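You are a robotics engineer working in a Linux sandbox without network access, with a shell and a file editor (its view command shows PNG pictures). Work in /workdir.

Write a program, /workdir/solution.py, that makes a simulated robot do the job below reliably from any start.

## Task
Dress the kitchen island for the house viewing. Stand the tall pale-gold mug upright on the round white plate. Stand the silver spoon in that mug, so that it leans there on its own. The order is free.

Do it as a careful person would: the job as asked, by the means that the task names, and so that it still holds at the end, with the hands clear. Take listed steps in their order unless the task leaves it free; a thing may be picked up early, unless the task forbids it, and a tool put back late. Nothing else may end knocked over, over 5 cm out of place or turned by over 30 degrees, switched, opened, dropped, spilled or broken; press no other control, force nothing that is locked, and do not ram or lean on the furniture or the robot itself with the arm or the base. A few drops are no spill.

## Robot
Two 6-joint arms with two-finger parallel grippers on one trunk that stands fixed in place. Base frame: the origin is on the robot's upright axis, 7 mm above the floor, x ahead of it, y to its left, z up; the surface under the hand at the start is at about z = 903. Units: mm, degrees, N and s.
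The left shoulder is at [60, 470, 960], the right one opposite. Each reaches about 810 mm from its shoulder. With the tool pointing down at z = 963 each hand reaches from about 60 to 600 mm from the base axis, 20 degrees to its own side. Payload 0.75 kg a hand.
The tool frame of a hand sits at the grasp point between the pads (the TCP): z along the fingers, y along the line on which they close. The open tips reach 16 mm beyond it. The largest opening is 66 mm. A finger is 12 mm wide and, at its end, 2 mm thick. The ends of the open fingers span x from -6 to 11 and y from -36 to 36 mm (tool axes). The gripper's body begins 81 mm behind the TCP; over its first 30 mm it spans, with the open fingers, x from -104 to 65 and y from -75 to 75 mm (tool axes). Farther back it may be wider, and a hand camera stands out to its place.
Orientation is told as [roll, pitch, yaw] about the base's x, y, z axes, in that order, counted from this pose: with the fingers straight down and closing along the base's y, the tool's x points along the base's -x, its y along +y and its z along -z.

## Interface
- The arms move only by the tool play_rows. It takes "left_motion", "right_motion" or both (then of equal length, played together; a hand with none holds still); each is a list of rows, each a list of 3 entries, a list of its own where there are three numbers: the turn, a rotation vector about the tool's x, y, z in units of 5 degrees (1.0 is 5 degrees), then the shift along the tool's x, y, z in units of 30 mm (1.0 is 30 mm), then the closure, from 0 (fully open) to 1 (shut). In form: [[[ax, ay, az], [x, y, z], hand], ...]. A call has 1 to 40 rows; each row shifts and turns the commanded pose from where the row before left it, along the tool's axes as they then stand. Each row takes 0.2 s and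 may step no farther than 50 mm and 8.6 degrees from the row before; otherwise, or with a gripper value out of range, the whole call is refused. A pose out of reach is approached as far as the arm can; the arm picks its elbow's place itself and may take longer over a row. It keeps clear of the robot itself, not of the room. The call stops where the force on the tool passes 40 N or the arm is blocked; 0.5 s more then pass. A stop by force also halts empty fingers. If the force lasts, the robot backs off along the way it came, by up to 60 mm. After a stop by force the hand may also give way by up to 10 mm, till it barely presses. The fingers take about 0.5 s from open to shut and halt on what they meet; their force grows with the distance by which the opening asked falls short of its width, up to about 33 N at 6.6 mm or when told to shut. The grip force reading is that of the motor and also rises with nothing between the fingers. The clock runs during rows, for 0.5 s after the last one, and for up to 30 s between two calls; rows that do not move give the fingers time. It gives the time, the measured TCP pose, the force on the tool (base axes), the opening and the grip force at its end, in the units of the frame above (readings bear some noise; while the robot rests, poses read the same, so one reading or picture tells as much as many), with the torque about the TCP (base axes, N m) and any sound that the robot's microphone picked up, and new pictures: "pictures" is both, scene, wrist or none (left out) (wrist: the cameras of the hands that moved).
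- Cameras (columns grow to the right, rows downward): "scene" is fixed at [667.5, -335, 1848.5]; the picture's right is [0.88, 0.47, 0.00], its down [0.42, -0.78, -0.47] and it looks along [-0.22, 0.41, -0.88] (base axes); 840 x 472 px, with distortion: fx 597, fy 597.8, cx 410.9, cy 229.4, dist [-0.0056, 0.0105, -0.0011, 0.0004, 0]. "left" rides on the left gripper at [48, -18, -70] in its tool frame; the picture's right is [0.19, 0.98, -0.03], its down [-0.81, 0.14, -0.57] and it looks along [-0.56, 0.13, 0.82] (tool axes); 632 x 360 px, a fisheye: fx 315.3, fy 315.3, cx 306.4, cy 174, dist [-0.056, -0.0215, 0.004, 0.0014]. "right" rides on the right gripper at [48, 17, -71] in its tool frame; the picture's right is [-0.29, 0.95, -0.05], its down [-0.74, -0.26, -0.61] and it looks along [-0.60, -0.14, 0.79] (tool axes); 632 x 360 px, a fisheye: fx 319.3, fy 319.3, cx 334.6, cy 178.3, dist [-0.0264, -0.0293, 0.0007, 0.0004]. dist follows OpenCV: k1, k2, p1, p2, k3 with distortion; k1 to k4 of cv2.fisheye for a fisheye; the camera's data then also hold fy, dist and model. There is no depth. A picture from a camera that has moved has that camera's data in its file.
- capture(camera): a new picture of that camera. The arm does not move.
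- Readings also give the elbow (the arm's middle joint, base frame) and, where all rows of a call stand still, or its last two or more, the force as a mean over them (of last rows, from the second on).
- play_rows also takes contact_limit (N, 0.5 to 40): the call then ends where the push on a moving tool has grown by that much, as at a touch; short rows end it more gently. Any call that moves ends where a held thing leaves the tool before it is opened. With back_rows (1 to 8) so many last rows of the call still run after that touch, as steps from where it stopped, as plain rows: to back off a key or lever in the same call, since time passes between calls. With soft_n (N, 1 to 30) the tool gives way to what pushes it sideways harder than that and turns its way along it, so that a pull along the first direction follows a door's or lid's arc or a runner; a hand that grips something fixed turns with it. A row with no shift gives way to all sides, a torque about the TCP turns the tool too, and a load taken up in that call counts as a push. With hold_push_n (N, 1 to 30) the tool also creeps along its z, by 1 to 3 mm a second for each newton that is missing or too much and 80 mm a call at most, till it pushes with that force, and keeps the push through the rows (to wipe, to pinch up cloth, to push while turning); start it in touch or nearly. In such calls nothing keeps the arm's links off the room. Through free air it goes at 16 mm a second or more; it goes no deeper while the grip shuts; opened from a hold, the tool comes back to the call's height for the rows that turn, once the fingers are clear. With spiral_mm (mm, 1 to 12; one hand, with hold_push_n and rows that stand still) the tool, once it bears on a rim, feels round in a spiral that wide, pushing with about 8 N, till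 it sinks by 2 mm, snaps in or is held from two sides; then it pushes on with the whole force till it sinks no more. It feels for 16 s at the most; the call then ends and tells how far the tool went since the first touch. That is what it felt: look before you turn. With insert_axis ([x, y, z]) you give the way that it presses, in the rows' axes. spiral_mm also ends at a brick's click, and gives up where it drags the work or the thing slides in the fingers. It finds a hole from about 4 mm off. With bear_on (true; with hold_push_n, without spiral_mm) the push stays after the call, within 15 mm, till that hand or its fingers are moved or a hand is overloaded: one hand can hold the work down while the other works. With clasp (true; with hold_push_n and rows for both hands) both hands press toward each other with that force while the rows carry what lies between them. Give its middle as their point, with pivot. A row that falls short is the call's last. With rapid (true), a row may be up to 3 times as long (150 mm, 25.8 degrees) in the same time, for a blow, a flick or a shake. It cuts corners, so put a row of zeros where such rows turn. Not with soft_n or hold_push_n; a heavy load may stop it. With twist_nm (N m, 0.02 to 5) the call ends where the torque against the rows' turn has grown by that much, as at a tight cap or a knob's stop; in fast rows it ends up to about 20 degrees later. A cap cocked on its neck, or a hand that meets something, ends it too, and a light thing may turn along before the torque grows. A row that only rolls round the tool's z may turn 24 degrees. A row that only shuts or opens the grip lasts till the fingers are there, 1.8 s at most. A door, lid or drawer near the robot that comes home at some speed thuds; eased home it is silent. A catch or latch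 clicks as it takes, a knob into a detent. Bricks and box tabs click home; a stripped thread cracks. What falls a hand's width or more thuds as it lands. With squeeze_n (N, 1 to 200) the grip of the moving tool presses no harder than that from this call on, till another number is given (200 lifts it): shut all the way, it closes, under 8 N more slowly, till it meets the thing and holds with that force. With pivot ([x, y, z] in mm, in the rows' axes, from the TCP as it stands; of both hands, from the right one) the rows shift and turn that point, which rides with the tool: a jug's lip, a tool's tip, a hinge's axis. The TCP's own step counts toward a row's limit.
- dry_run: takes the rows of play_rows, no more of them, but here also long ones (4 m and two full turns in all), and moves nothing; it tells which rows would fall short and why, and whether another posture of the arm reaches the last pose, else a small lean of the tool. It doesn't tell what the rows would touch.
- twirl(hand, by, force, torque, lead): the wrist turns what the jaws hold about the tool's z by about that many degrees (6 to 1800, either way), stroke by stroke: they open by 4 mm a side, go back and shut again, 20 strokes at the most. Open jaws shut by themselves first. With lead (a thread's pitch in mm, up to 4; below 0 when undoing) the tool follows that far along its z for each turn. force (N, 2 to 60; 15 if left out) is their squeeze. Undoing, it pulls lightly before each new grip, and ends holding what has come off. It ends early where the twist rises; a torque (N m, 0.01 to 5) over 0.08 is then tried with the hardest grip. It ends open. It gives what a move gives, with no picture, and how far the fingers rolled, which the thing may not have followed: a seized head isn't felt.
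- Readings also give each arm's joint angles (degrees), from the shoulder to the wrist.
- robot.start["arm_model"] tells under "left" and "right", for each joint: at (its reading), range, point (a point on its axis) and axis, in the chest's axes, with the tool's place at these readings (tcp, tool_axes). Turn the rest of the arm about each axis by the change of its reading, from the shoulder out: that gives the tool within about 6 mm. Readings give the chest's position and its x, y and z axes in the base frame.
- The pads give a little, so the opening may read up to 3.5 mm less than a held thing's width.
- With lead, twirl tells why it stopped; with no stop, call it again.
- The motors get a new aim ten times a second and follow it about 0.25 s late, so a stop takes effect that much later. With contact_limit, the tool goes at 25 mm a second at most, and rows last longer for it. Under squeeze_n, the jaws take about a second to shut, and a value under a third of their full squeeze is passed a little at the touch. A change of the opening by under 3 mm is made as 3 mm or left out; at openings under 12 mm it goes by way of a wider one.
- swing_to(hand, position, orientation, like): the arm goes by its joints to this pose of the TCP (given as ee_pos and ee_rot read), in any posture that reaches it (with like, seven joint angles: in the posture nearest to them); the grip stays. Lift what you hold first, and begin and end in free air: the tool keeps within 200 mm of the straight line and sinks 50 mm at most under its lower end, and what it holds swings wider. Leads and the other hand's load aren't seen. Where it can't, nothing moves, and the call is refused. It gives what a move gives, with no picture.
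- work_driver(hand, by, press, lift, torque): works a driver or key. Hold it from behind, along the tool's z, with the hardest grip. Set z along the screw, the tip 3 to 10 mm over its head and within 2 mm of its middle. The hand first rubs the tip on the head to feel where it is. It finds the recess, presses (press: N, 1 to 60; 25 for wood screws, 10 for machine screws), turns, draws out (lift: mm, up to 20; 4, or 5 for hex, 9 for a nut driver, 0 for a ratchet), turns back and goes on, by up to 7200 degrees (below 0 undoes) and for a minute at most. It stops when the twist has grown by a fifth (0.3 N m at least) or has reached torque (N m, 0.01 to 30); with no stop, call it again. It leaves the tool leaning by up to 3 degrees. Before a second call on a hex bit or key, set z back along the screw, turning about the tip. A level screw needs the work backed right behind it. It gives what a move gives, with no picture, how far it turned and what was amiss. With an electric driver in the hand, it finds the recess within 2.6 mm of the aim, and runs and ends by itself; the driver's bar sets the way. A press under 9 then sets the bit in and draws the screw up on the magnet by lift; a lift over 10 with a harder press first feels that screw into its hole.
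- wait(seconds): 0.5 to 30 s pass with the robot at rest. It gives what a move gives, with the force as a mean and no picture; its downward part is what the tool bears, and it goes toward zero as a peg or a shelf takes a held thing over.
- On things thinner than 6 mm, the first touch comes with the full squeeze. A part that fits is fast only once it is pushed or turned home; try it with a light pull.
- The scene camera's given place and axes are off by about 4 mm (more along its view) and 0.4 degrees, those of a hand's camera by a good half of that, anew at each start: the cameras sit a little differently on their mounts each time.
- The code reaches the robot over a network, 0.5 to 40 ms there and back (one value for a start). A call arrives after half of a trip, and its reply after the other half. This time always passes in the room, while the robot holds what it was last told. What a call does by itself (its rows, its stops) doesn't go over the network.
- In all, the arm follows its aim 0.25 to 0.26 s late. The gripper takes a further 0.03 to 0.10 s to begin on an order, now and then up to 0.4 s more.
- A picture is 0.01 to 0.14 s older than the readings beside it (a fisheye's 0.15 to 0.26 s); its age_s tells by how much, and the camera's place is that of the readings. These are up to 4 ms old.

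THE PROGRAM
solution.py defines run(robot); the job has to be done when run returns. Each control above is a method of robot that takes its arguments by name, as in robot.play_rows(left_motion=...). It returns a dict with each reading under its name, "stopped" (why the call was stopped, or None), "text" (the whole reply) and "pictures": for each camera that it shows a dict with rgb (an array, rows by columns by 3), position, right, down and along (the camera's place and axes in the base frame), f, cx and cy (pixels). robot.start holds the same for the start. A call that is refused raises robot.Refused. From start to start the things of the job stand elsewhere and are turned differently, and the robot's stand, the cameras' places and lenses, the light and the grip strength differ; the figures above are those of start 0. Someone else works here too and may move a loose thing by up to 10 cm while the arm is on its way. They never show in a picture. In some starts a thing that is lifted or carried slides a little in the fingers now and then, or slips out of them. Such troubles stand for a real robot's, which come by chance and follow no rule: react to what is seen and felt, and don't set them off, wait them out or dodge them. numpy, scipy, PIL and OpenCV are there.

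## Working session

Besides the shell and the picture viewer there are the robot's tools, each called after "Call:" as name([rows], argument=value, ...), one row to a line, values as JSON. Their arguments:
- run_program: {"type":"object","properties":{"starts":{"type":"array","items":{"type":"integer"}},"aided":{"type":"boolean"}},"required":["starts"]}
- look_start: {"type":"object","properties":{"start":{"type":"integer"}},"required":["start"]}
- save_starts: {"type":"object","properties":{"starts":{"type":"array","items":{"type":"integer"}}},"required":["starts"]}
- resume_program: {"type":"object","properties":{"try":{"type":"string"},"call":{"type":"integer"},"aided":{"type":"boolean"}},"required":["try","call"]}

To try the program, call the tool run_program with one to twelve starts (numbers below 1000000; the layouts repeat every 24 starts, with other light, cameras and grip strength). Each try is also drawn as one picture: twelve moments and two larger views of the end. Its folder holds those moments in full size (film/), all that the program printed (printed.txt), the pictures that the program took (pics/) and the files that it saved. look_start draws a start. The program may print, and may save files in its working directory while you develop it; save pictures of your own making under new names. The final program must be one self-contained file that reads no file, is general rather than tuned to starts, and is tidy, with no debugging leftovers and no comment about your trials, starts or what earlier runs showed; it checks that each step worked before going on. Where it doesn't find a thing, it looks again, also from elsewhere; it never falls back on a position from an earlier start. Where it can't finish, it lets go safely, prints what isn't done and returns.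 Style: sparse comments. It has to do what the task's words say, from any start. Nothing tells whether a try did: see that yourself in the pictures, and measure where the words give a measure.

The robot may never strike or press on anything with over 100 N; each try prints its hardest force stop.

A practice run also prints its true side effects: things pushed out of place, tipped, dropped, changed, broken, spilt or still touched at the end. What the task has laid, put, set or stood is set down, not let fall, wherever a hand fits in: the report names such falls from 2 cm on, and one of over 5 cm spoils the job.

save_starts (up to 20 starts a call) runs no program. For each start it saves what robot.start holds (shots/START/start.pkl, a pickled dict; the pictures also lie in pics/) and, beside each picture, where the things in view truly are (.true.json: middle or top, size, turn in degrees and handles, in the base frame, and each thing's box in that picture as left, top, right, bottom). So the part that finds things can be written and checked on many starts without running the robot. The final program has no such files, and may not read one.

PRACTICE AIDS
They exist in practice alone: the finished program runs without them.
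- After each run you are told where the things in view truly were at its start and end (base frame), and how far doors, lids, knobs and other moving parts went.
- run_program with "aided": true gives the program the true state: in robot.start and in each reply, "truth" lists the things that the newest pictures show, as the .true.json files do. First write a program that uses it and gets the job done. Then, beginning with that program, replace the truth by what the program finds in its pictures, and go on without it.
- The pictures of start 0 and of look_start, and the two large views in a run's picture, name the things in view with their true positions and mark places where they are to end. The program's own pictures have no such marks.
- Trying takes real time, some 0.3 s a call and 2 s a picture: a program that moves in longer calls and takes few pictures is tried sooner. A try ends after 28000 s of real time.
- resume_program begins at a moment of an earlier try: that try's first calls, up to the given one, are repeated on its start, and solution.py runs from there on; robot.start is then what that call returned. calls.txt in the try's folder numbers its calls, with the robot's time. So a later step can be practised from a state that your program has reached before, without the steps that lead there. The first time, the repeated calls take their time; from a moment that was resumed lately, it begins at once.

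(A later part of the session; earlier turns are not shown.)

View /workdir/dev/slips.png

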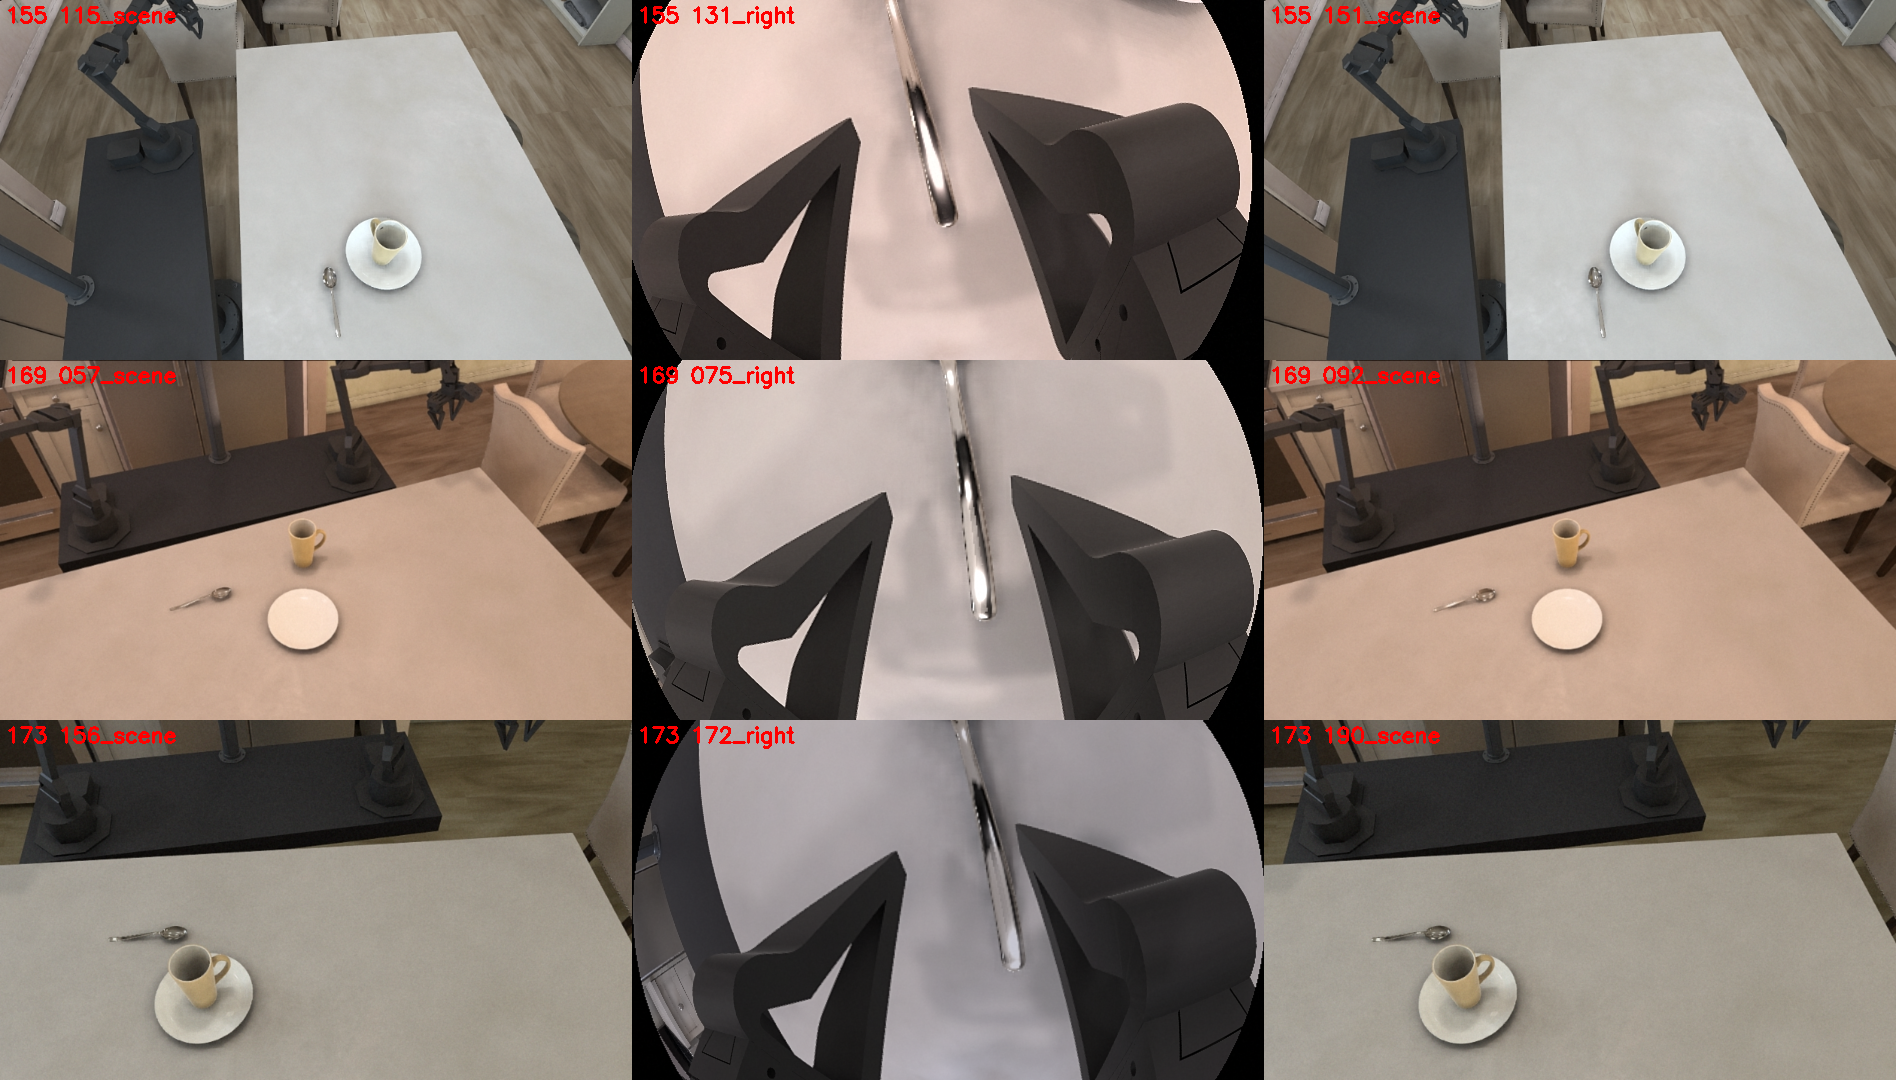

